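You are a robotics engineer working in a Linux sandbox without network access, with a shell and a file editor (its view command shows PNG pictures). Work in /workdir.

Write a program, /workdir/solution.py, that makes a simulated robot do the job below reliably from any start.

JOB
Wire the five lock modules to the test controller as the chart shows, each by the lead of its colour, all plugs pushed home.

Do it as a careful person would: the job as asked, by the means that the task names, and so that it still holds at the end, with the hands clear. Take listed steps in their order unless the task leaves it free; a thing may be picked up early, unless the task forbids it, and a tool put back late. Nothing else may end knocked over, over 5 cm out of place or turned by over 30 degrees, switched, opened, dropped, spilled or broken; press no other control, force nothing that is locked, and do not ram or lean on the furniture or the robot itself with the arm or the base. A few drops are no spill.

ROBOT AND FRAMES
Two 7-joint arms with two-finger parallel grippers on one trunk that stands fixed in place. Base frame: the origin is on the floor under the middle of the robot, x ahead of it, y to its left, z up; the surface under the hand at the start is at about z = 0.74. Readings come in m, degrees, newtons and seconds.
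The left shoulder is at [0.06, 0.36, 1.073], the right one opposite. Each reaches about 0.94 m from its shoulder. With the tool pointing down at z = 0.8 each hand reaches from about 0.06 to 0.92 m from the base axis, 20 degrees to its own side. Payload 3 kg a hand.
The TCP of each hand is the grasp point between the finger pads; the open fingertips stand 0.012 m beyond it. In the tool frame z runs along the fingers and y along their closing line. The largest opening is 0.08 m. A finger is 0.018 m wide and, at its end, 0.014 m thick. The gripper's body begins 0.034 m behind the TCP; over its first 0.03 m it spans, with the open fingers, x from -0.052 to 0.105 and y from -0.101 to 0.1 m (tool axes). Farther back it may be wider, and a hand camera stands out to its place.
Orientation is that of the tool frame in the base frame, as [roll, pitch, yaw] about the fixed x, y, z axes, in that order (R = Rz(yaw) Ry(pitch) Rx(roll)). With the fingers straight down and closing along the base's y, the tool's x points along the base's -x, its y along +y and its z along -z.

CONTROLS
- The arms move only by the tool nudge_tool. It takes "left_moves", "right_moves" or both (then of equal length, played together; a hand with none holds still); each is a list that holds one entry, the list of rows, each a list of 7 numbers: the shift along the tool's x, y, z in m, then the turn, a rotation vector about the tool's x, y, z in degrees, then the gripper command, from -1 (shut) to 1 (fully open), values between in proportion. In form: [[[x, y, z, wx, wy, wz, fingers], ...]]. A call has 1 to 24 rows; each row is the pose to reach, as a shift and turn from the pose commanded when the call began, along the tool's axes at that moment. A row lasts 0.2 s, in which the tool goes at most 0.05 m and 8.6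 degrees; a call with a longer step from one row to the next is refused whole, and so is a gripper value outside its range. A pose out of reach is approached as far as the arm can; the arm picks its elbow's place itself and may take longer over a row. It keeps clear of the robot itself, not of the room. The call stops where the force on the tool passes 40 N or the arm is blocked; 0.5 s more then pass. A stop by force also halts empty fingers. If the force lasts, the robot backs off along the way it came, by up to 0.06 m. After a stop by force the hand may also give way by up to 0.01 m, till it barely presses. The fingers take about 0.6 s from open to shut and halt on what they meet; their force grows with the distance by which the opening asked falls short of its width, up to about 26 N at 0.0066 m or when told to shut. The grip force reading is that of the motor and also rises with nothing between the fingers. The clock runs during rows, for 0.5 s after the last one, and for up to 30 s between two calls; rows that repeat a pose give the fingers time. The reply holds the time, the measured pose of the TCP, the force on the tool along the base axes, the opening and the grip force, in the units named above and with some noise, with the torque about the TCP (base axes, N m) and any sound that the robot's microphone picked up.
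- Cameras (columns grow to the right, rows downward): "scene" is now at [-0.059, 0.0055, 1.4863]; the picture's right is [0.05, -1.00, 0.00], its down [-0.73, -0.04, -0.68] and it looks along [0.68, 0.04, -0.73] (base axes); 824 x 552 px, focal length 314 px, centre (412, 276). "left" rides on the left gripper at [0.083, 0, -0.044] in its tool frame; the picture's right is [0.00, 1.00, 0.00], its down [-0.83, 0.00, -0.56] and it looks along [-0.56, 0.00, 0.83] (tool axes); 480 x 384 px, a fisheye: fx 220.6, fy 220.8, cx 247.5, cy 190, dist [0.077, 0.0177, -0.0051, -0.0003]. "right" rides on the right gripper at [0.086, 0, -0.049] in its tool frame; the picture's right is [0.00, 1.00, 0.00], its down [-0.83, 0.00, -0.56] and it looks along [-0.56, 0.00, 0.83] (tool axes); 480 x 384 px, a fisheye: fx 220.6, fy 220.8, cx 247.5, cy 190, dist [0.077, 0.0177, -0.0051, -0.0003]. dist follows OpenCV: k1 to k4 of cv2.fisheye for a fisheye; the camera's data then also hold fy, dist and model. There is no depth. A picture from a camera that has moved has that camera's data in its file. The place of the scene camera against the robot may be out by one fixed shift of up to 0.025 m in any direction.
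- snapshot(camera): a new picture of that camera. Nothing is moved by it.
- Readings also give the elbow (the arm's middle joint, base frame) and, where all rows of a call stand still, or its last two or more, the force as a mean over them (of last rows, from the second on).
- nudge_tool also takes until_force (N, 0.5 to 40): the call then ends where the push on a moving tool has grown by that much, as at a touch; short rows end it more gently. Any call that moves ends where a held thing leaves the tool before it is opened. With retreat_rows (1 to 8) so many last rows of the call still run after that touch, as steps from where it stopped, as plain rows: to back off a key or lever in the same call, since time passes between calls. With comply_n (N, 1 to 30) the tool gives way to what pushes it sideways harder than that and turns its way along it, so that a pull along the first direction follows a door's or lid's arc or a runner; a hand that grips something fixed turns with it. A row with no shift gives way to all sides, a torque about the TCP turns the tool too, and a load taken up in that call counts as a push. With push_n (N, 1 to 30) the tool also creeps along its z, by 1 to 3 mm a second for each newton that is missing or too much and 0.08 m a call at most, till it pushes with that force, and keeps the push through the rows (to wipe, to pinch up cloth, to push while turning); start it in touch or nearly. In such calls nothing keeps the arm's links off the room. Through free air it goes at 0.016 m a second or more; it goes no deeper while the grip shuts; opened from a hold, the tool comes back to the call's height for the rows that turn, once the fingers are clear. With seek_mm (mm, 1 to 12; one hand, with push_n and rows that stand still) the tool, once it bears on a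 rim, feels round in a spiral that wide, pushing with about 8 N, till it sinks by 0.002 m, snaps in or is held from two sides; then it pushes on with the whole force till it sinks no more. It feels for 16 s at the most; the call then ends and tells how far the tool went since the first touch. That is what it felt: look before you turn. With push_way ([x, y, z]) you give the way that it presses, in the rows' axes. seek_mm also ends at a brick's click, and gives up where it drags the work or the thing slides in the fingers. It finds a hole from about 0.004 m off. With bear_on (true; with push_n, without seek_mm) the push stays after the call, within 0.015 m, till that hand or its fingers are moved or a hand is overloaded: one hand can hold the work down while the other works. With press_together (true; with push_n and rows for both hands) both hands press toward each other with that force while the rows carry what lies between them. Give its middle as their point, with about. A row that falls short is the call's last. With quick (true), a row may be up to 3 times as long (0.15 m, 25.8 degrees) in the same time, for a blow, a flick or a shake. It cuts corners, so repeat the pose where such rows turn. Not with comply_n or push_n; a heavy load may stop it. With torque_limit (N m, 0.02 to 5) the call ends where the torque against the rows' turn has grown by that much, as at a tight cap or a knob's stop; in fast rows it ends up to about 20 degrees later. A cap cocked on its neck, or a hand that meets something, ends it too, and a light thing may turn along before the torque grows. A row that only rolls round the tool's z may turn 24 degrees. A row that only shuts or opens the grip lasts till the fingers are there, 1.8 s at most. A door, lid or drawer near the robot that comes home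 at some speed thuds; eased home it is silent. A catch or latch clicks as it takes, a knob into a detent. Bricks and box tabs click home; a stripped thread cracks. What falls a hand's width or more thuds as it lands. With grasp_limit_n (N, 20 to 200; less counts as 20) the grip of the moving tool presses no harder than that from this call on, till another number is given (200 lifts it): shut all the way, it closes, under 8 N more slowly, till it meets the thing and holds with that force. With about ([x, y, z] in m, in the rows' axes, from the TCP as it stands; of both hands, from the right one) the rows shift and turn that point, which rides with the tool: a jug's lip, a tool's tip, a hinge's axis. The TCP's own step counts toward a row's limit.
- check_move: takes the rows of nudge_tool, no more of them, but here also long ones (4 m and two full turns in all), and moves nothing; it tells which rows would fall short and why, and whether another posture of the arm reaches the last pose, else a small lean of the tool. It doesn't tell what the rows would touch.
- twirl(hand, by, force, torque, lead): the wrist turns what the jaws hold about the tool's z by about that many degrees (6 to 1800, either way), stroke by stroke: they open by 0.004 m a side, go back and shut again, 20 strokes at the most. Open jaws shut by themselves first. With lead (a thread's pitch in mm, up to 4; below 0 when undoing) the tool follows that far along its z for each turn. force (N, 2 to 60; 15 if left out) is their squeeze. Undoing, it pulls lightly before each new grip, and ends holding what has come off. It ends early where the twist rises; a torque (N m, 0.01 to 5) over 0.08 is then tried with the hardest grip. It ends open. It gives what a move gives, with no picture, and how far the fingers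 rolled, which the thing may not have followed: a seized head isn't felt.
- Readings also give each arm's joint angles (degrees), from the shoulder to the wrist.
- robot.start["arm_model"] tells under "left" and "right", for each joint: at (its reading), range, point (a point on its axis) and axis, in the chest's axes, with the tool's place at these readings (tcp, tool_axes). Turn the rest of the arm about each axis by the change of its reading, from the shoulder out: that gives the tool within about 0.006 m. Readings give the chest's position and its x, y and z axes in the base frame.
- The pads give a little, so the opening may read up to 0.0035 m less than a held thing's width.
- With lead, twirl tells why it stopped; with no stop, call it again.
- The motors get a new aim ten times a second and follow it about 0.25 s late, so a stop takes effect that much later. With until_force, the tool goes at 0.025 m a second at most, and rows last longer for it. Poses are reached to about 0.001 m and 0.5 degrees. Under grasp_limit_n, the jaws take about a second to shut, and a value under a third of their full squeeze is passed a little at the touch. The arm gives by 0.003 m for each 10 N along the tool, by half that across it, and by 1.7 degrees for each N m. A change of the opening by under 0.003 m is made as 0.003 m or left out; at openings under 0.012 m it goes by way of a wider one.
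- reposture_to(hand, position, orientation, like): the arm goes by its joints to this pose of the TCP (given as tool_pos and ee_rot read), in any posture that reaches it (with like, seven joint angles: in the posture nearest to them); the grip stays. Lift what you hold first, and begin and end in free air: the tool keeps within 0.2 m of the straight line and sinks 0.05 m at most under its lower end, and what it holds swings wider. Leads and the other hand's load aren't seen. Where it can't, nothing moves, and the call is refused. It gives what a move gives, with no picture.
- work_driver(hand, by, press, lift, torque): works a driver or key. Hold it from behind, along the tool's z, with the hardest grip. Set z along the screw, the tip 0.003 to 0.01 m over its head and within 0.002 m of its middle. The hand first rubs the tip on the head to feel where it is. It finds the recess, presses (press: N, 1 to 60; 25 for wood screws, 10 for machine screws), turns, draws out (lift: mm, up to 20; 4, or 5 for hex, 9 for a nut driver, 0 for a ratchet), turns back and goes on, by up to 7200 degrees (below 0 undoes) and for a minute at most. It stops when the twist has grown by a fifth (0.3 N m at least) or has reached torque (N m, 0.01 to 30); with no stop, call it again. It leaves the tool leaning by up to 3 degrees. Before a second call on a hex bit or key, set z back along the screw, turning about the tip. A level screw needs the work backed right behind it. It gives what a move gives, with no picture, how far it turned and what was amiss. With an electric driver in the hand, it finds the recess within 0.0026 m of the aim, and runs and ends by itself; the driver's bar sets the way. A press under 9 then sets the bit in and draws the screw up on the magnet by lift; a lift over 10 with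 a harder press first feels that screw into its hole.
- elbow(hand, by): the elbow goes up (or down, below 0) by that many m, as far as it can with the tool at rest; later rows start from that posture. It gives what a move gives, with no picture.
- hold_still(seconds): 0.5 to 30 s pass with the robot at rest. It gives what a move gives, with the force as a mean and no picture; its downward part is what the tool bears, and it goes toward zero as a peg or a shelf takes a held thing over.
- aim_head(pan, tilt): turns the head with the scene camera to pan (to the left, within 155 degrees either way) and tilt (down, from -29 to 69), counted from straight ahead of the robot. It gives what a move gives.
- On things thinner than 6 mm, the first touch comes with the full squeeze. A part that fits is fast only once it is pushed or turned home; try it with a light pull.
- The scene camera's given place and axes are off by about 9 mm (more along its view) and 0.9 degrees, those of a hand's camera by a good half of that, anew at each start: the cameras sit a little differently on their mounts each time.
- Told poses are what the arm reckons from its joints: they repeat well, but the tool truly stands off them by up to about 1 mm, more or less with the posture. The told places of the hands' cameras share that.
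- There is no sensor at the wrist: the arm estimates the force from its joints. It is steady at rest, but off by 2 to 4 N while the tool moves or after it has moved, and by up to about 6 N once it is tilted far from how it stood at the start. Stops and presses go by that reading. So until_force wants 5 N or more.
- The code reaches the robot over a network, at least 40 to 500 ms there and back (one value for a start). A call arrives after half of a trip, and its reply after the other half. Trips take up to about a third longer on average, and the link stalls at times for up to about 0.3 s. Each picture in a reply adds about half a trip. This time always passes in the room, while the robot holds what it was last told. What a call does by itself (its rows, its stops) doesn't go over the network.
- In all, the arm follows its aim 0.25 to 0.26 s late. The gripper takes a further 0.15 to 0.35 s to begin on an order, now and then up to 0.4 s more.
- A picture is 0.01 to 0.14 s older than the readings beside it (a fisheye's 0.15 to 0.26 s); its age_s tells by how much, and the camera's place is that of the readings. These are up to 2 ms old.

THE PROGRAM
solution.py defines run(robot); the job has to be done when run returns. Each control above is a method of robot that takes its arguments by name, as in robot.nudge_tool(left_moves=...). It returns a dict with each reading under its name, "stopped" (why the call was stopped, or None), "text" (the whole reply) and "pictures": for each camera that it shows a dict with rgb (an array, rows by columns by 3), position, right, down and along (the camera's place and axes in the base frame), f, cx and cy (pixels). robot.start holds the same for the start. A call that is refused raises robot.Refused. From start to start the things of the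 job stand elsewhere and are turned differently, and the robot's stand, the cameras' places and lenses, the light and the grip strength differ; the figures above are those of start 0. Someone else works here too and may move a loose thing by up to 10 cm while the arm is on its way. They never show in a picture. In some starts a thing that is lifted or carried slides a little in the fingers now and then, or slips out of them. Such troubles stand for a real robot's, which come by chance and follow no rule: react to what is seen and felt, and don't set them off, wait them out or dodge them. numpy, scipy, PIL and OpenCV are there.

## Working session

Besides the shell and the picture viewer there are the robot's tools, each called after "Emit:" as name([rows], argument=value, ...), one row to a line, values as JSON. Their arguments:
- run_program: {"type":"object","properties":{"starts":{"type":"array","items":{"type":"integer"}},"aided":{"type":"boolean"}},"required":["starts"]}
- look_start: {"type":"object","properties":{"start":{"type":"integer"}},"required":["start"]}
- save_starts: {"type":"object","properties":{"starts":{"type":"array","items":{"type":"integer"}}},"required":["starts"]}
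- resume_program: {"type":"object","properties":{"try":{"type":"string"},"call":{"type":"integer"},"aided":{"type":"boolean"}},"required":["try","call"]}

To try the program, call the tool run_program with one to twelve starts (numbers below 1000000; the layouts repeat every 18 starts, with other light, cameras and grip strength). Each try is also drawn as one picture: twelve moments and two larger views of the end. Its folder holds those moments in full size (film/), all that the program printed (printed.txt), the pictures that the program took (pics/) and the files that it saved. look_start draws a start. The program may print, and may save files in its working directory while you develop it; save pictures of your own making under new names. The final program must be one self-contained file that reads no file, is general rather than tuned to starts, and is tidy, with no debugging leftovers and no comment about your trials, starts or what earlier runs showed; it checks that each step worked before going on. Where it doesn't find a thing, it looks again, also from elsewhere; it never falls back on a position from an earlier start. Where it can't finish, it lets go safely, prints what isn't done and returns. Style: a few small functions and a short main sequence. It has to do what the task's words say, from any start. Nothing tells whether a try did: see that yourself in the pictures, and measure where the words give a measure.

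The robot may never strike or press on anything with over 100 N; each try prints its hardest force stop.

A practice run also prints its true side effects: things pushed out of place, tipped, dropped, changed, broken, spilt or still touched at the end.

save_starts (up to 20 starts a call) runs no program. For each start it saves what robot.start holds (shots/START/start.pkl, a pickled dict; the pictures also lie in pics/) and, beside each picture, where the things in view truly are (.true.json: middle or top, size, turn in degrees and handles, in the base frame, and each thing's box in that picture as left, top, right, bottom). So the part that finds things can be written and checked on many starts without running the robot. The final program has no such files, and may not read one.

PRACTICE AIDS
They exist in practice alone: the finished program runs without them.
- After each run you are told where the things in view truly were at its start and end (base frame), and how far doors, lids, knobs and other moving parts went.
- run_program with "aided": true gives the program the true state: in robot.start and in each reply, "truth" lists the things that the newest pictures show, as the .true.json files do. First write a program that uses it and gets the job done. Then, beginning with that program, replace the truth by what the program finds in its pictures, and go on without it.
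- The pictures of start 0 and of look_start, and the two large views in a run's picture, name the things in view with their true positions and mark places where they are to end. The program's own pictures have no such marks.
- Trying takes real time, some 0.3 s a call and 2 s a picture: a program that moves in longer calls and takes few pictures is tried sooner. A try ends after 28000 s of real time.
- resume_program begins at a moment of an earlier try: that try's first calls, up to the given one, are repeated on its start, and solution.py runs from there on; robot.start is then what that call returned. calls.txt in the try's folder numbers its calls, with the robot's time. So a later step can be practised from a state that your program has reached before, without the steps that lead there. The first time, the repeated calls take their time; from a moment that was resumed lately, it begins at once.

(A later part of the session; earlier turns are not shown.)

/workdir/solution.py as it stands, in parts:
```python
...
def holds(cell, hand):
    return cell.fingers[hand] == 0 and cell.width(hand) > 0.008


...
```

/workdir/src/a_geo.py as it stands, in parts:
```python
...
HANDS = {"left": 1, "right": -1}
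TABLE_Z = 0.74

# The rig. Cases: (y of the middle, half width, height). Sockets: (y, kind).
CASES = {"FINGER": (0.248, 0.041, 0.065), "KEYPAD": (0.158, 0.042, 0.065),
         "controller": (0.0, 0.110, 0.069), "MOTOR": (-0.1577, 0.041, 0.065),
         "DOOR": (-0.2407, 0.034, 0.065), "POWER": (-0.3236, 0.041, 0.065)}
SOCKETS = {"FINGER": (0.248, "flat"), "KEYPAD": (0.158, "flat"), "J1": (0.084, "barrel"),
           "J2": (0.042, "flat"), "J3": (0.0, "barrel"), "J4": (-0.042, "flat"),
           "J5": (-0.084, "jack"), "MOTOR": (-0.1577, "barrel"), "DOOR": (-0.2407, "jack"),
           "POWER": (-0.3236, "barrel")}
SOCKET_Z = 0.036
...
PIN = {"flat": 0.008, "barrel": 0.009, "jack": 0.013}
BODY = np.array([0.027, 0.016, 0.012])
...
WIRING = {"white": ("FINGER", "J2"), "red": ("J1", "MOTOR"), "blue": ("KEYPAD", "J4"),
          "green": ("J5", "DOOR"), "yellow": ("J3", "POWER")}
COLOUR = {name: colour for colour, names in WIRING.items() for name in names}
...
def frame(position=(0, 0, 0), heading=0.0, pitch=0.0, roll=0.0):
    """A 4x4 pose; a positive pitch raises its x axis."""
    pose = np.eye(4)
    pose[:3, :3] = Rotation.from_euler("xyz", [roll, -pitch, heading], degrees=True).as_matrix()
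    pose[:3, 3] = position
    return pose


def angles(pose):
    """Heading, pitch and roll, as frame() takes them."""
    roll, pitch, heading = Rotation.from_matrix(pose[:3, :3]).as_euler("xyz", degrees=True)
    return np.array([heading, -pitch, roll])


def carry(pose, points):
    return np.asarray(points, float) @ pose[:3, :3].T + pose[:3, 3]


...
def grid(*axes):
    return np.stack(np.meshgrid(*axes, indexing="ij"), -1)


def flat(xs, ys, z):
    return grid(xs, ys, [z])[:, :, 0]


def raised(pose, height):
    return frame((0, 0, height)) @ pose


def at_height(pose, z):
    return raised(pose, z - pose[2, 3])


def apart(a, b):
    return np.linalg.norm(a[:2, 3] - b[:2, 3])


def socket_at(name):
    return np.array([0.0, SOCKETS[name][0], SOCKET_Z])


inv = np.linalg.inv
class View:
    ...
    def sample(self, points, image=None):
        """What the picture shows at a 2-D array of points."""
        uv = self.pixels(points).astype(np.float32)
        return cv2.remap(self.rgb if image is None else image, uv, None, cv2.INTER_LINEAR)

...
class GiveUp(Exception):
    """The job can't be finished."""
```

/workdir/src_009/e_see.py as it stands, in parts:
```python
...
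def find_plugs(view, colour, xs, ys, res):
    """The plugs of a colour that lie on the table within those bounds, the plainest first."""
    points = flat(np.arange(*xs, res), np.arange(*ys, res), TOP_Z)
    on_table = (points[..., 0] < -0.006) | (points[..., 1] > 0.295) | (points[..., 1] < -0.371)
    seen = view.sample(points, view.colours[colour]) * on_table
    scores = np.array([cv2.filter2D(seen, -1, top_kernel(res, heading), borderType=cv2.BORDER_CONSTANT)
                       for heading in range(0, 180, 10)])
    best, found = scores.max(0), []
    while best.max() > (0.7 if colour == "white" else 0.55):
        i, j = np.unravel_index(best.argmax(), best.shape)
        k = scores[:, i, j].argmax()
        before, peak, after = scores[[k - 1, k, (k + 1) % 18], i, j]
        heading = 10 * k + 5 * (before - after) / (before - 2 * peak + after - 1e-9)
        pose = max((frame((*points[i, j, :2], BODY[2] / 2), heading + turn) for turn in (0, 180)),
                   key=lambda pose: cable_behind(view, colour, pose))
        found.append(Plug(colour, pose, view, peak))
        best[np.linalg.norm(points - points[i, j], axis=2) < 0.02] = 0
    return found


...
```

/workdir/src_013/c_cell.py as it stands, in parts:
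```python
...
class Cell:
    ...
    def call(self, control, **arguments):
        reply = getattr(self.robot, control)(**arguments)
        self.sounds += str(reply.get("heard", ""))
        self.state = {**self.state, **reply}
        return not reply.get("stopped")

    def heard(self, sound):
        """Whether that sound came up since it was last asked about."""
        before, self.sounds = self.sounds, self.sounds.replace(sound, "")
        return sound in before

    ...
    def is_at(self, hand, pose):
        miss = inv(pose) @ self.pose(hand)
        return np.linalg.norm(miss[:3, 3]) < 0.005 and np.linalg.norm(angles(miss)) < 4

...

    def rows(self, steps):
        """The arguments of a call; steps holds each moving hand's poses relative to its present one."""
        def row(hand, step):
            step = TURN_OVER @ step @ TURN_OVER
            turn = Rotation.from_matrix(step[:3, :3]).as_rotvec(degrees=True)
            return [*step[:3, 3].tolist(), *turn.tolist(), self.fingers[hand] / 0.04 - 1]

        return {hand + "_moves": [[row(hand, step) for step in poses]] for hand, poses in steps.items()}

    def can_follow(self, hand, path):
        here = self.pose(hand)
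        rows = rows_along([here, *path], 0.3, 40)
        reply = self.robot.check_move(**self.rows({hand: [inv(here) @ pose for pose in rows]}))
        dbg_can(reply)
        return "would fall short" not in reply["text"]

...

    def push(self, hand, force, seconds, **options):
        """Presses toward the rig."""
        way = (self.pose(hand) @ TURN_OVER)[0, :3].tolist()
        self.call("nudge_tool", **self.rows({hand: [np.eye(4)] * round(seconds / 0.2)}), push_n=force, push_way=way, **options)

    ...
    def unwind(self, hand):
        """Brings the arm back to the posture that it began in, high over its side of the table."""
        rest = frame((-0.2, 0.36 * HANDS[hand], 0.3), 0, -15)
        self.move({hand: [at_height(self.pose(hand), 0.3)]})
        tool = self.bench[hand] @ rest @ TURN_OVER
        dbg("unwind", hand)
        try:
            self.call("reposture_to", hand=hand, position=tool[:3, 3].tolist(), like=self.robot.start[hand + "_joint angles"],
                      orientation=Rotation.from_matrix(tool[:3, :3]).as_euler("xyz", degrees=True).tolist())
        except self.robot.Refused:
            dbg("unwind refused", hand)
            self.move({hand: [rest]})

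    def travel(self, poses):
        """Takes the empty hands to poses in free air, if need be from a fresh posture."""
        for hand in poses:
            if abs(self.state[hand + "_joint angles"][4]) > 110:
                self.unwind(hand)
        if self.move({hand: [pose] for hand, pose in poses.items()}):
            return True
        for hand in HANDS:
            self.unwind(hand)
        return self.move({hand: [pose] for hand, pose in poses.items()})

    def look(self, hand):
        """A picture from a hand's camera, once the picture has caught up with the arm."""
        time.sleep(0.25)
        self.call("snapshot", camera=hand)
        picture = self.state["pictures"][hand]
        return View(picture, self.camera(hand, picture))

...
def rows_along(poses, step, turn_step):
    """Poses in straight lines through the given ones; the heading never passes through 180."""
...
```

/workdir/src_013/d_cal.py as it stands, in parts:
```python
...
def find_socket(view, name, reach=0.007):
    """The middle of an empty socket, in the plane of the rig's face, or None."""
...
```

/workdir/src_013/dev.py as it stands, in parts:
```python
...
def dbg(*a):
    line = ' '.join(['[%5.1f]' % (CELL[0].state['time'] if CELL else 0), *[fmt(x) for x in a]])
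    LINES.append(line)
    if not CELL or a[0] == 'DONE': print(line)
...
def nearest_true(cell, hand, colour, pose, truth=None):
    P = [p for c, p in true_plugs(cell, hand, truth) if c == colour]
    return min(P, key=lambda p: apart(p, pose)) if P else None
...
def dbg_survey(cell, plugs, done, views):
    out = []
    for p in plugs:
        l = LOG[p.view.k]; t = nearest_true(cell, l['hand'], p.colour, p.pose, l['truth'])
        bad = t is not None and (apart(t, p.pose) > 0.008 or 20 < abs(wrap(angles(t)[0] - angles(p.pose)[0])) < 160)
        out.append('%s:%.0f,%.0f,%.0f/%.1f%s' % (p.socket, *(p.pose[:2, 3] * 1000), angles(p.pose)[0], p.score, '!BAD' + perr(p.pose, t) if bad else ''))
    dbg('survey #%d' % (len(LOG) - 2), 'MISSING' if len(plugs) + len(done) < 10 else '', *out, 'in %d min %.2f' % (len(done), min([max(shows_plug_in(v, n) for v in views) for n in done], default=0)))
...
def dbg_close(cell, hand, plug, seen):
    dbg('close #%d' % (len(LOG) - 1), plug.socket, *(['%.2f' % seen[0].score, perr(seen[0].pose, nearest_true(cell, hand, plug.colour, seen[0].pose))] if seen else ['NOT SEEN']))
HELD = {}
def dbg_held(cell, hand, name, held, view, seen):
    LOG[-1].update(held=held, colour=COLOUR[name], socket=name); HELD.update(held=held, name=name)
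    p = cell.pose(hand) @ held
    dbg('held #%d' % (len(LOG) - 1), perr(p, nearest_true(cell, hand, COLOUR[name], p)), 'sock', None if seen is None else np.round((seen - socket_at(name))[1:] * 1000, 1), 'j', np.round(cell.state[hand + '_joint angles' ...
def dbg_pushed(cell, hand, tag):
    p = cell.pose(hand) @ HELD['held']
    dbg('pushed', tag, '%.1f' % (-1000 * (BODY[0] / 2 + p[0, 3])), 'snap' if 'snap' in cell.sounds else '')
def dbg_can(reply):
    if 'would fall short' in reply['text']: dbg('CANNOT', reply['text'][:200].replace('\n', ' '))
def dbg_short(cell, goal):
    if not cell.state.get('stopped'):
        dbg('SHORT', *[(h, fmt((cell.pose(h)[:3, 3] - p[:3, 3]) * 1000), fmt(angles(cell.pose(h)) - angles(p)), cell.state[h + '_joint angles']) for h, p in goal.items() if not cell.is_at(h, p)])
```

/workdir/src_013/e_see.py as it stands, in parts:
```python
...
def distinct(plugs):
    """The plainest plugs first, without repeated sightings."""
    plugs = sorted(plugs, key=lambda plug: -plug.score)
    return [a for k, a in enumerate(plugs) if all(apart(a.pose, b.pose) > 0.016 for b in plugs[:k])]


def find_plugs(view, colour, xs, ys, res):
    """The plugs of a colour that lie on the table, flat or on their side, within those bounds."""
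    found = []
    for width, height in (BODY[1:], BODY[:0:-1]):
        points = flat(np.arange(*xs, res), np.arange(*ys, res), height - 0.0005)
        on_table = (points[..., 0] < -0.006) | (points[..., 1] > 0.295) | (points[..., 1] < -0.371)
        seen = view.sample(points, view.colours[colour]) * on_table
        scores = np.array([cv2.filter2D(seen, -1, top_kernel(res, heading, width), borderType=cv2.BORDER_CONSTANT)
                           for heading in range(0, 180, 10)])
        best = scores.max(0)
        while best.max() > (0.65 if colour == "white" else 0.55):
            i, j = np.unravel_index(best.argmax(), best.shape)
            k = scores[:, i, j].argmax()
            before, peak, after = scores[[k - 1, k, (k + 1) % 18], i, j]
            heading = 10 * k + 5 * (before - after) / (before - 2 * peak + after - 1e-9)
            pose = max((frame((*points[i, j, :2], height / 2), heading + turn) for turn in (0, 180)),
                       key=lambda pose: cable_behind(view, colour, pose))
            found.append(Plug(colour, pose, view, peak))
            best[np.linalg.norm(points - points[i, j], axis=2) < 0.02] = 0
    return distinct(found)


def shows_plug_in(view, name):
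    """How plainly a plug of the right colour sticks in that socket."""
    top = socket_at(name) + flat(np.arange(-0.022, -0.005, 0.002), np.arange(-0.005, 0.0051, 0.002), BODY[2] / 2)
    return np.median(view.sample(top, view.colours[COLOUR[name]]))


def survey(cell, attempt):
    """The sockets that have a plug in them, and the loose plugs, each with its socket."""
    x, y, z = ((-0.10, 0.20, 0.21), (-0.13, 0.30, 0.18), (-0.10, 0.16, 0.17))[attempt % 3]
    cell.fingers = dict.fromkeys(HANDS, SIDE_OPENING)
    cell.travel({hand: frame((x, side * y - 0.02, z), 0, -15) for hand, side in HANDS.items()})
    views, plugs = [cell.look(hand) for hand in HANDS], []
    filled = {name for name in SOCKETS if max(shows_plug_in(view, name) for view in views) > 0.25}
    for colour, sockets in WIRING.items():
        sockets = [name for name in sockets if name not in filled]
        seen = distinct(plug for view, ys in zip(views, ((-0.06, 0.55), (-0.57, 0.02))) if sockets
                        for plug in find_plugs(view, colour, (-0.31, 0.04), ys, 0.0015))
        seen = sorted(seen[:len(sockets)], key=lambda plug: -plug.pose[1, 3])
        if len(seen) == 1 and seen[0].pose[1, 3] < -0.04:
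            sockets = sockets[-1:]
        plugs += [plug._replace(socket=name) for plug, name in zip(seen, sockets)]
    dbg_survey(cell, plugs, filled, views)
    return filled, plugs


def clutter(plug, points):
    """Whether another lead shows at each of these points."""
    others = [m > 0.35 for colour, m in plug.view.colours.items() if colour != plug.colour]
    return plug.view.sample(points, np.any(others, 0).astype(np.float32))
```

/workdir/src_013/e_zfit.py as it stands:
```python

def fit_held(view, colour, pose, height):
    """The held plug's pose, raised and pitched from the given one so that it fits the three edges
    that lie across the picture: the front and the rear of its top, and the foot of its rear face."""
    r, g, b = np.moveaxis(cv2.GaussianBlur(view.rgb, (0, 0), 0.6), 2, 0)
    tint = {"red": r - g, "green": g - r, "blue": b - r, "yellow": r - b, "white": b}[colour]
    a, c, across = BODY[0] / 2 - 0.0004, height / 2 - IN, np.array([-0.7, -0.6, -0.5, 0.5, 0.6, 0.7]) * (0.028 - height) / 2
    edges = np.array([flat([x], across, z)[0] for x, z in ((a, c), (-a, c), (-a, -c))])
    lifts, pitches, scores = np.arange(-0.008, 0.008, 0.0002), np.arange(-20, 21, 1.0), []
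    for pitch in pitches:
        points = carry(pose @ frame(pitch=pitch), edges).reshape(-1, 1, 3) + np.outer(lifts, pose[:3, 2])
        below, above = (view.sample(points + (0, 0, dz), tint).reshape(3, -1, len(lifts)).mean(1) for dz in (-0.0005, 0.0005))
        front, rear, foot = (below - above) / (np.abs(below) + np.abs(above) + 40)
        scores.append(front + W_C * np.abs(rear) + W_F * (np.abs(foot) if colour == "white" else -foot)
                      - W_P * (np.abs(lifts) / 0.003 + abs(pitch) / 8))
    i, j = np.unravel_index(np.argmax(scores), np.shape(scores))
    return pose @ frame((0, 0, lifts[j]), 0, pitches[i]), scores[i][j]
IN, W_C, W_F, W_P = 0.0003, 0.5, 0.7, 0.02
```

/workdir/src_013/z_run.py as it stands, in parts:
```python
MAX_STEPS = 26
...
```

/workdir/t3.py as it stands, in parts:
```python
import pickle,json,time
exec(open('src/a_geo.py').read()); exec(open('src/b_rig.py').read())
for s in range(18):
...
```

```bash
cd /workdir && rm src/e_zfit.py && python3 - <<'E'
# ---- cell
s=open('src/c_cell.py').read()
old=s[s.index('    def can_follow('):s.index('    def push(')]
new='''    def in_step(self, paths, step, turn_step):
        """Equally many poses for each hand, from where it is through its list of poses."""
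        rows = {hand: rows_along([self.pose(hand), *path], step, turn_step) for hand, path in paths.items()}
        count = max(map(len, rows.values()))
        return {hand: [r[k * len(r) // count] for k in range(count)] for hand, r in rows.items()}, count

    def can_follow(self, paths):
        rows, _ = self.in_step(paths, 0.3, 40)
        reply = self.robot.check_move(**self.rows({hand: inv(self.pose(hand)) @ r for hand, r in rows.items()}))
        dbg_can(reply)
        return "would fall short" not in reply["text"]

    def move(self, paths, step=0.045, **options):
        """Takes each hand through its list of poses; whether they all arrived."""
        rows, count = self.in_step(paths, step, 8)
        ends = {hand: self.pose(hand) for hand in paths}
        for k in range(0, count, 24):
            steps = {hand: inv(ends[hand]) @ r[k:k + 24] for hand, r in rows.items()}
            ends = {hand: r[k:k + 24][-1] for hand, r in rows.items()}
            if not (self.call("nudge_tool", **self.rows(steps), **options) and all(map(self.is_at, ends, ends.values()))):
                dbg_short(self, ends)
                return False
        return True

'''
s=s.replace(old,new)
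old=s[s.index('    def travel('):s.index('    def look(')]
new='''    def windup(self, hand):
        return np.abs(self.state[hand + "_joint angles"])[[2, 4]].max()

    def travel(self, poses, windup=100):
        """Takes both empty hands to poses in free air, if need be from a fresh posture."""
        paths = {hand: [pose] for hand, pose in poses.items()}
        arrived = max(map(self.windup, HANDS)) < 110 and self.move(paths)
        wound = [hand for hand in HANDS if not arrived or self.windup(hand) > windup]
        for hand in wound:
            self.unwind(hand)
        return not wound or self.move(paths)

'''
s=s.replace(old,new)
s=s.replace('rest = frame((-0.2, 0.36 * HANDS[hand], 0.3), 0, -15)','rest = frame((-0.16, 0.36 * HANDS[hand], 0.3), 0, -15)')
s=s.replace('dbg("unwind", hand)','dbg("unwind", hand, np.round(self.state[hand + "_joint angles"]).astype(int))')
s=s.replace('''    def rows(self, steps):''','''    def holds(self, hand):
        return self.fingers[hand] == 0 and self.width(hand) > 0.008

    def rows(self, steps):''')
open('src/c_cell.py','w').write(s)

# ---- seeing
s=open('src/e_see.py').read()
s=s.replace('''        on_table = (points[..., 0] < -0.006) | (points[..., 1] > 0.295) | (points[..., 1] < -0.371)
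''','''        x, y = points[..., 0], points[..., 1]
        on_table = (x > TABLE_EDGE) & ((x < -0.006) | (y > 0.295) | (y < -0.371))
''')
s=s.replace('(0.65 if colour == "white" else 0.55)','(0.7 if colour == "white" else 0.55)')
old=s[s.index('def survey('):s.index('def clutter(')]
new='''def loose_ends(views, colour, filled):
    """The loose plugs of a lead, each with the empty socket that it is meant for."""
    sockets = [name for name in WIRING[colour] if name not in filled]
    seated = [frame(socket_at(name) - (0.015, 0, 0)) for name in WIRING[colour] if name in filled]
    seen = distinct(plug for view, ys in zip(views, ((-0.06, 0.55), (-0.55, 0.02))) if sockets
                    for plug in find_plugs(view, colour, (-0.3, 0.04), ys, 0.0015)
                    if all(apart(plug.pose, pose) > 0.03 for pose in seated))
    seen = sorted(seen[:len(sockets)], key=lambda plug: -plug.pose[1, 3])
    if len(seen) == 1 and seen[0].pose[1, 3] < -0.04:
        sockets = sockets[-1:]
    return [plug._replace(socket=name) for plug, name in zip(seen, sockets)]


def survey(cell, job):
    """Finds out which sockets have a plug in them and where the loose plugs lie. After a miss
    it looks from elsewhere, where not all sockets are in view."""
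    x, y, z = ((-0.10, 0.20, 0.21), (-0.13, 0.30, 0.18), (-0.10, 0.16, 0.17))[job.misses % 3]
    cell.fingers = dict.fromkeys(HANDS, SIDE_OPENING)
    cell.travel({hand: frame((x, side * y - 0.02, z), 0, -15) for hand, side in HANDS.items()}, windup=40)
    views = [cell.look(hand) for hand in HANDS]
    job.filled = {name for name in SOCKETS if max(shows_plug_in(view, name) for view in views) > 0.25}
    job.filled |= job.home if job.misses % 3 else set()
    job.home &= set() if cell.heard("pop") else job.filled
    job.loose = [plug for colour in WIRING for plug in loose_ends(views, colour, job.filled)]
    for colour in {plug.colour for plug in job.loose}:
        job.rows.setdefault(colour, np.mean([plug.pose[0, 3] for plug in job.ends(colour)]))
    dbg_survey(cell, job.loose, job.filled, views)


'''
s=s.replace(old,new)
s+='''

def fit_held(view, colour, pose, height):
    """The held plug's pose, raised and pitched from the given one so that it fits the two edges that
    lie across the picture: the front of its top and the foot of its rear face."""
    r, g, b = np.moveaxis(cv2.GaussianBlur(view.rgb, (0, 0), 0.6), 2, 0)
    tint = {"red": r - g, "green": g - r, "blue": b - r, "yellow": r - b, "white": b}[colour]
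    across = np.array([-0.7, -0.6, -0.5, 0.5, 0.6, 0.7]) * (BODY[1:].sum() - height) / 2
    edges = np.array([flat([end * (BODY[0] / 2 - 0.0004)], across, end * (height / 2 + 0.0006)) for end in (1, -1)])
    lifts, pitches, scores = np.arange(-0.008, 0.008, 0.0002), np.arange(-20, 21), []
    for pitch in pitches:
        points = carry(pose @ frame(pitch=pitch), edges).reshape(-1, 1, 3) + np.outer(lifts, pose[:3, 2])
        below, above = (view.sample(points + (0, 0, dz), tint).reshape(2, -1, len(lifts)).mean(1) for dz in (-0.0005, 0.0005))
        front, foot = (below - above) / (np.abs(below) + np.abs(above) + 40)
        scores.append(front + 0.7 * (np.abs(foot) if colour == "white" else -foot) - 7 * np.abs(lifts) - 0.0025 * abs(pitch))
    i, j = np.unravel_index(np.argmax(scores), np.shape(scores))
    return pose @ frame((0, 0, lifts[j]), 0, pitches[i])
'''
open('src/e_see.py','w').write(s)
s=open('src/a_geo.py').read()
s=s.replace('TABLE_Z = 0.74\n','TABLE_Z, TABLE_EDGE = 0.74, -0.272\n')
open('src/a_geo.py','w').write(s)
E
cat > src/f_plan.py <<'E'


# ---------------------------------------------------------------- planning

# A side grip holds a plug as it goes into a socket. Its fingers may come down off the plug, at
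# entry, and slide to it, brushing other cables aside. The other grips only serve to lay it elsewhere.
Grip = namedtuple("Grip", "cost plug hand pose entry opening turn kind plugs_in")
SIDE_TILT, SIDE_OPENING, END_OPENING = 12, 0.024, 0.038
GRIP_WAYS = ([(0, entry, [SIDE_TILT]) for entry in (0, 0.012, -0.012, 0.024, -0.024, 0.036)]
             + [(180, 0, [0, 12]), (90, 0, [0, 12, 22]), (-90, 0, [0, 12, 22])])


class Progress:
    """What is known of the job so far."""

    def __init__(self):
        self.filled, self.home, self.rolled = set(), set(), set()
        self.loose, self.rows, self.tried, self.misses = [], {}, Counter(), 0

    def ends(self, colour):
        """A lead's loose plugs, the one for the module first."""
        return sorted((plug for plug in self.loose if plug.colour == colour), key=lambda plug: plug.socket not in CASES)

    def others(self, plug):
        return [other for other in self.loose if other.socket != plug.socket]

    def mate(self, plug):
        """The plug at the lead's other end, if that is loose too."""
        return next((other for other in self.others(plug) if other.colour == plug.colour), None)


def grip_pose(plug_pose, turn=0, tilt=SIDE_TILT, tip=0.005, shift=-0.003):
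    """The hand over a lying plug, with the middle of its fingertips at that height."""
    x, y, _ = carry(plug_pose, (shift, 0, 0))
    return frame((x, y, tip), angles(plug_pose)[0] + turn, tilt) @ frame((0, 0, 0.012))


def at_socket(name):
    """The hand as it holds a plug that is home."""
    return raised(grip_pose(frame(socket_at(name) - (BODY[0] / 2, 0, 0))), SOCKET_Z - BODY[2] / 2)


def stance(cell, hand, pose):
    """How far the wrist stands from the shoulder, seen from above, and how far the hand is turned outward."""
    x, y = carry(cell.bench[hand] @ pose, (0, 0, 0.207))[:2] - (0.06, 0.36 * HANDS[hand])
    return np.hypot(x, y), HANDS[hand] * (angles(pose)[0] - np.degrees(np.arctan2(y, x)))


def reaches(cell, hand, pose):
    distance, twist = stance(cell, hand, pose)
    return distance < 0.78 and -170 < twist < 140 and abs(angles(pose)[0]) < 165


def cramp(cell, hand, pose):
    distance, twist = stance(cell, hand, pose)
    return 4 * max(0.40 - distance, 0) + 0.01 * max(twist - 110, 0)


@functools.cache
def hand_outline(opening):
    fingers = [(x, side * (opening / 2 + y), z) for x in (-0.009, 0.009) for side in (-1, 1)
               for y, z in ((0, -0.012), (0.014, -0.012), (0.014, 0.004), (0.022, 0.012), (0.035, 0.022))]
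    parts = [flat([-0.021, 0.021], np.linspace(-0.102, 0.102, 21), 0.034), flat([0.055], [-0.018, 0.018], 0.043),
             flat([-0.115, -0.072], [-0.02, 0.02], 0.04), grid([-0.04, 0.055], [-0.045, 0.045], [0.12, 0.2, 0.3]), np.array(fingers)]
    return np.vstack([part.reshape(-1, 3) for part in parts])


def is_clear(pose, opening, filled, margin=0.004):
    """Whether the hand would be clear of the rig and of the plugs that are in it."""
    x, y, z = carry(pose, hand_outline(opening)).T
    x, at_rig = x + margin, (y > -0.366 - margin) & (y < 0.29 + margin)
    height = np.select([x > 0.08, at_rig & (x > 0.044), at_rig & (x > 0.025), at_rig & (x > 0)], [1, 0.18, 0.095, 0.072])
    for name in filled:
        height = np.maximum(height, 0.044 * ((x > -0.037) & (np.abs(y - SOCKETS[name][0]) < 0.008 + margin)))
    return bool((z > height).all())


def on_plugs(points, plugs):
    """Whether any of the points lies over one of the plugs."""
    return any((np.abs(carry(inv(plug.pose), points)[..., :2]) < BODY[:2] / 2 + 0.001).all(-1).any() for plug in plugs)


def under_hand(pose, opening):
    """Points on the table between the fingers and under them."""
    level = frame((*carry(pose, (0, 0, -0.012))[:2], 0.008), angles(pose)[0])
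    along, out = np.arange(-0.010, 0.0101, 0.002), opening / 2 + np.arange(0, 0.0141, 0.002)
    between = np.arange(-opening / 2 + 0.003, opening / 2 - 0.002, 0.002)
    return carry(level, flat(along, between, 0)), carry(level, flat(along, np.r_[-out, out], 0))


def takers(cell, plug, job):
    """The hands that may take a plug to its socket. A loose lead is carried by both ends at once,
    so that it neither drags nor twists."""
    if job.mate(plug):
        return ["left" if plug.socket == WIRING[plug.colour][0] else "right"]
    return [hand for hand in HANDS if reaches(cell, hand, at_socket(plug.socket))]


def best_grip(cell, plug, job, hands=tuple(HANDS)):
    """The cheapest way to take a plug, or None."""
    others, mate, found = job.others(plug), job.mate(plug), []
    lies_well = plug.socket not in job.rolled and not (mate and abs(mate.pose[1, 3] - plug.pose[1, 3]) < 0.33)
    for (turn, entry, tilts), hand in itertools.product(GRIP_WAYS, hands):
        opening, shift = (END_OPENING if abs(turn) == 90 else SIDE_OPENING), -0.003 * (turn == 0)
        _, under = under_hand(grip_pose(plug.pose, turn, shift=shift), opening)
        tip = 0.0085 if abs(turn) == 90 else 0.005 + 0.002 * (clutter(plug, under).mean() > 0.02)
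        for tilt in tilts:
            pose, start = (grip_pose(plug.pose, turn, tilt, tip, shift + s) for s in (0, entry))
            if all(is_clear(p, opening, job.filled) and reaches(cell, hand, p) for p in (pose, start)):
                between, landing = under_hand(start, opening)
                plugs_in = turn == 0 and lies_well and hand in takers(cell, plug, job)
                kind = plug.socket, turn, entry
                cost = (12 * min(clutter(plug, between).mean(), 0.12) + 1.5 * clutter(plug, landing).mean() + 8 * abs(entry)
                        + 3 * on_plugs(landing, others) + 0.8 * on_plugs(under, others) + 1.2 * (not plugs_in)
                        + 0.3 * (abs(turn) == 90) + 0.5 * job.tried[kind] + 0.3 * job.tried[kind, hand] + cramp(cell, hand, pose)
                        + 0.2 * (HANDS[hand] * (plug.pose[1, 3] + SOCKETS[plug.socket][0] + 0.04) < 0))
                found.append(Grip(cost, plug, hand, pose, start, opening, turn, kind, plugs_in))
                break
    return min(found, key=lambda grip: grip.cost, default=None)


def first_things_first(grips):
    """A plug that has to be laid elsewhere is dealt with alone, before its lead is plugged in."""
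    return sorted((grip for grip in grips if not grip.plugs_in), key=lambda grip: grip.cost)[:1] or grips


def next_grips(cell, job):
    """The grips to make next. The lead nearest to the rig goes first, unless it keeps giving trouble;
    before it, plugs that its cable would shut in against the rig are moved out."""
    for colour in sorted(job.rows, key=lambda colour: (job.tried[colour] // 5, -job.rows[colour])):
        ends, (left, right) = job.ends(colour), (SOCKETS[name][0] for name in WIRING[colour])
        if len(ends) < len(set(WIRING[colour]) - job.filled) and job.misses < 2:
            return []
        grips = [grip for plug in ends if (grip := best_grip(cell, plug, job))]
        shut_in = [grip for plug in job.loose if plug.colour != colour and plug.pose[0, 3] > -0.105
                   and right - 0.03 < plug.pose[1, 3] < left + 0.03 and (grip := best_grip(cell, plug, job))
                   and not grip.plugs_in and not job.tried[grip.kind]]
        if grips:
            job.tried[colour] += 1
            grips = first_things_first(grips)
            return first_things_first(shut_in) if shut_in and grips[0].plugs_in else grips
    return []


def free_spots(cell, grip, held, job):
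    """Poses of the hand that lay its plug ready for a side grip, with the lead drawn out so that
    its twist doesn't roll the plug over; the best first."""
    plug, mate, spots = grip.plug, job.mate(grip.plug), []
    other_end, = set(WIRING[plug.colour]) - {plug.socket}
    anchor, length = (mate.pose, 0.52) if mate else (frame(socket_at(other_end) - (0.06, 0, 0)), 0.41)
    for x, y in grid(np.arange(-0.212, -0.12, 0.012), np.arange(-0.45, 0.451, 0.012)).reshape(-1, 2):
        heading = np.degrees(np.arctan2(y - anchor[1, 3], x - anchor[0, 3]))
        spot = frame((x, y, plug.pose[2, 3]), np.clip(heading, -90, 90))
        pose, slack = spot @ inv(held), length - apart(spot, anchor)
        if -0.01 < slack < 0.25 and reaches(cell, grip.hand, pose) and is_clear(pose, END_OPENING, job.filled):
            bed, room = (carry(spot, flat(np.arange(-a, a, 0.002), np.arange(-b, b, 0.002), -0.002))
                         for a, b in ((0.022, 0.012), (0.035, 0.034)))
            strain = min((cramp(cell, hand, grip_pose(spot)) for hand in takers(cell, plug, job)
                          if reaches(cell, hand, grip_pose(spot))), default=3)
            spots.append((8 * clutter(plug, bed).mean() + 3 * clutter(plug, room).mean() + 3 * on_plugs(room, job.others(plug))
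                          + 3 * apart(spot, plug.pose) + 8 * max(slack - 0.06, 0) + strain, pose))
    return [pose for _, pose in sorted(spots, key=lambda spot: spot[0])]
E
cat > src/g_do.py <<'E'


# ---------------------------------------------------------------- handling

CARRY_Z = 0.07


def aside(hand, *ys):
    """Where an idle hand waits while the other works at those places."""
    side = HANDS[hand]
    return frame((-0.06, side * (0.45 + max(0, *(side * y for y in ys))), 0.2), 0, -15)


def look_closely(cell, grips, job):
    """The grips as planned anew from just above their plugs; none if a plug isn't there."""
    poses = {hand: aside(hand, grips[0].pose[1, 3]) for hand in HANDS}
    for grip in grips:
        x, y = grip.plug.pose[:2, 3]
        poses[grip.hand] = frame((min(x, -0.03), y, 0.10), angles(grip.pose)[0], 4)
    if not cell.travel(poses):
        return []
    anew = []
    for grip in grips:
        x, y = grip.plug.pose[:2, 3]
        seen = find_plugs(cell.look(grip.hand), grip.plug.colour, (x - 0.045, x + 0.045), (y - 0.045, y + 0.045), 0.0005)
        seen = [plug._replace(socket=grip.plug.socket) for plug in seen if apart(plug.pose, grip.plug.pose) < 0.025]
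        dbg_close(cell, grip.hand, grip.plug, seen)
        anew.append(seen and best_grip(cell, seen[0], job, [grip.hand]))
    return first_things_first(anew) if all(anew) else []


def seize(cell, grip, job):
    """Closes the fingers on a plug; gives its pose in the hand, or None if their width is wrong."""
    hand, plug = grip.hand, grip.plug
    dbg("grip", plug.socket, hand, grip.kind[1:], "t%.0f" % angles(grip.pose)[1], grip.cost, grip.plugs_in, np.round(cell.state[hand + "_joint angles"]).astype(int))
    cell.fingers[hand] = grip.opening
    if not cell.move({hand: [raised(grip.entry, 0.05), raised(grip.entry, 0.016)]}, step=0.03):
        return None
    cell.move({hand: [grip.entry, grip.pose]}, step=0.003, until_force=10)
    dbg("down", (cell.pose(hand)[:3, 3] - grip.pose[:3, 3]) * 1000)
    if not cell.is_at(hand, grip.pose):
        return None
    width, here = cell.grip(hand, 0.0), cell.pose(hand)
    dbg("width", width)
    if not (0.024 < width < 0.037 if abs(grip.turn) == 90 else 0.0095 < width < 0.018):
        return None
    lies_flat = abs(grip.turn) == 90 or 0.0133 < width < 0.0158
    if grip.plugs_in and not lies_flat and SOCKETS[plug.socket][1] == "flat":
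        job.rolled.add(plug.socket)
        return None
    level = frame((*here[:2, 3], BODY[2 if lies_flat else 1] / 2), angles(here)[0])
    centre = carry(level, (carry(inv(level), plug.pose[:3, 3])[0], 0, 0))
    return inv(here) @ frame(centre, angles(here)[0] - grip.turn)


def lay(cell, poses):
    """Sets the held plugs down with the hands at these poses; whether they got there."""
    paths = {hand: [at_height(cell.pose(hand), CARRY_Z), at_height(pose, CARRY_Z), raised(pose, 0.015)]
             for hand, pose in poses.items()}
    if not (cell.can_follow(paths) and cell.move(paths, step=0.03)):
        return False
    cell.move({hand: [raised(pose, 0.001)] for hand, pose in poses.items()}, step=0.003, until_force=8)
    return True


def put_down(cell, grips, held, job):
    """Puts a whole lead back as it lay, or a single plug at a free spot."""
    grips = [grip for grip in grips if cell.holds(grip.hand)]
    if len(grips) == 2 and lay(cell, {grip.hand: grip.pose for grip in grips}):
        dbg("put back")
        return
    for grip in grips:
        for pose in [*free_spots(cell, grip, held[grip.hand], job)[:60:10], grip.pose]:
            if not cell.holds(grip.hand) or lay(cell, {grip.hand: pose}):
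                break
        dbg("lay", (cell.pose(grip.hand) @ held[grip.hand])[:3, 3], angles(cell.pose(grip.hand) @ held[grip.hand]))
        job.rolled.discard(grip.plug.socket)


def let_go(cell, hands):
    """Opens the fingers a little and draws the hands up and away from the rig."""
    paths = {}
    for hand in hands:
        if cell.fingers[hand] == 0:
            cell.grip(hand, max(cell.width(hand) + 0.009, SIDE_OPENING))
        here = cell.pose(hand)
        clear = frame((min(here[0, 3] - 0.005, -0.06), here[1, 3], max(here[2, 3], 0.11)), *angles(here))
        paths[hand] = [frame((-0.004, 0, 0.025)) @ here, clear]
    cell.move(paths)


def press(cell, hand):
    """Pushes firmly, then eases off."""
    cell.push(hand, 30, 1.6)
    dbg_pushed(cell, hand, "plain")
    cell.push(hand, 6, 1.0)


def plug_in(cell, grip, held, job):
    """Carries the held plug to its socket and pushes it home; whether it snapped in. The other hand
    makes way, or brings the lead's other end along."""
    def before(gap, drop=0.0):
        return frame(socket - (BODY[0] / 2 + gap, 0, drop)) @ inv(held)

    hand, name = grip.hand, grip.plug.socket
    other, = HANDS.keys() - {hand}
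    socket, pin = socket_at(name), PIN[SOCKETS[name][1]]
    waiting = frame((-0.075, socket[1] + 0.35 * HANDS[other], CARRY_Z), 45 * HANDS[other], SIDE_TILT)
    paths = {hand: [at_height(cell.pose(hand), CARRY_Z), at_height(before(0.05), CARRY_Z), before(0.032, 0.003)],
             other: [at_height(cell.pose(other), CARRY_Z), waiting] if cell.holds(other) else [aside(other, socket[1])]}
    if not (reaches(cell, hand, before(0)) and cell.can_follow({**paths, hand: [*paths[hand], before(0)]})
            and cell.move(paths, step=0.03) and cell.holds(hand)):
        return False
    view = cell.look(hand)
    seen = find_socket(view, name, 0.004)
    socket = socket if seen is None else seen
    dbg_held(cell, hand, name, held, view, seen)
    height = BODY[2] if cell.width(hand) > 0.013 else BODY[1]
    held = inv(cell.pose(hand)) @ fit_held(view, COLOUR[name], cell.pose(hand) @ held, height)
    dbg_fit(cell, hand, name, held, seen)
    cell.heard("snap")
    if cell.move({hand: [before(pin + 0.004)]}, step=0.006) and cell.holds(hand):
        cell.push(hand, 10, 1.4)
        dbg_pushed(cell, hand, "light")
        if job.tried[name] or cell.pose(hand)[0, 3] < before(pin + 0.001)[0, 3]:
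            cell.push(hand, 30, 0.4, seek_mm=4)
            dbg_pushed(cell, hand, "feel")
        press(cell, hand)
        job.tried[name] += 1
    if cell.heard("snap"):
        return True
    cell.move({hand: [before(0.032)]}, step=0.006)
    return False


def move_plugs(cell, planned, job):
    """Takes plugs to their sockets or else to better places on the table; whether they could be taken."""
    grips, held = look_closely(cell, planned, job), {}
    for grip in grips:
        if (pose := seize(cell, grip, job)) is None:
            break
        held[grip.hand] = pose
    taken = bool(grips) and len(held) == len(grips)
    if taken:
        cell.move({hand: [at_height(cell.pose(hand), 0.045)] for hand in held}, step=0.015)
        for grip in grips:
            if not (grip.plugs_in and cell.holds(grip.hand) and plug_in(cell, grip, held[grip.hand], job)):
                break
            job.plugged(grip.plug)
            let_go(cell, [grip.hand])
        put_down(cell, grips, held, job)
    for grip in (grips or planned) if taken or not grips else grips[len(held):][:1]:
        job.tried.update([grip.kind, (grip.kind, grip.hand)])
    if hands := [grip.hand for grip in grips if grip.plug.socket not in job.home]:
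        let_go(cell, hands)
    return taken


def press_home(cell, name, job):
    """Takes hold of a plug that sticks in its socket and pushes it home."""
    pose = at_socket(name)
    hand, idle = sorted(HANDS, key=lambda hand: stance(cell, hand, pose)[0])
    if cell.travel({hand: frame((-0.04, 0, 0.05)) @ pose, idle: aside(idle, pose[1, 3])}) and cell.move({hand: [raised(pose, 0.025)]}):
        if cell.move({hand: [pose]}, step=0.003, until_force=10) and cell.grip(hand, 0.0) > 0.008:
            dbg("again", name)
            press(cell, hand)
            if cell.heard("snap") or cell.pose(hand)[0, 3] > pose[0, 3] - 0.002:
                job.home.add(name)
    let_go(cell, [hand])


def wire(cell, job):
    """Looks, moves a lead or a plug, and looks again, till all are home."""
    for _ in range(MAX_STEPS):
        survey(cell, job)
        if len(job.home) == len(SOCKETS) and not job.misses:
            return
        if job.filled - job.home:
            press_home(cell, min(job.filled - job.home), job)
            job.misses = 0
        elif (grips := next_grips(cell, job)) and move_plugs(cell, grips, job):
            job.misses = 0
        elif (misses := job.misses + 1) > 11:
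            raise GiveUp("no further plug can be taken")
        else:
            job.misses = misses
    raise GiveUp("too many attempts")
E
python3 - <<'E'
s=open('/workdir/src/f_plan.py').read()
s=s.replace('''    def ends(self, colour):''','''    def plugged(self, plug):
        self.filled, self.home, self.loose = self.filled | {plug.socket}, self.home | {plug.socket}, self.others(plug)

    def ends(self, colour):''')
open('/workdir/src/f_plan.py','w').write(s)
s=open('/workdir/src/dev.py').read()
s=s.replace('''def dbg_pushed(''','''def dbg_fit(cell, hand, name, held, seen):
    p = cell.pose(hand) @ held; t = nearest_true(cell, hand, COLOUR[name], p); d = inv(HELD['held']) @ held; HELD.update(held=held)
    if t is not None and seen is not None: t = frame(seen - socket_at(name)) @ t
    dbg('fit', 'z%.1f p%.0f' % (d[2, 3] * 1000, angles(d)[1]), '' if t is None else 'tipz %.1f' % (1000 * (carry(p, (0.0225, 0, 0))[2] - t[2, 3] - 0.0225 * t[2, 0] * np.sign(t[0, 0]))))
def dbg_pushed(''')
s=s.replace("    p = cell.pose(hand) @ HELD['held']\n","    p = cell.pose(hand) @ HELD.get('held', np.eye(4))\n")
open('/workdir/src/dev.py','w').write(s)
E
sh build.sh
```

```text
(no output)
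```

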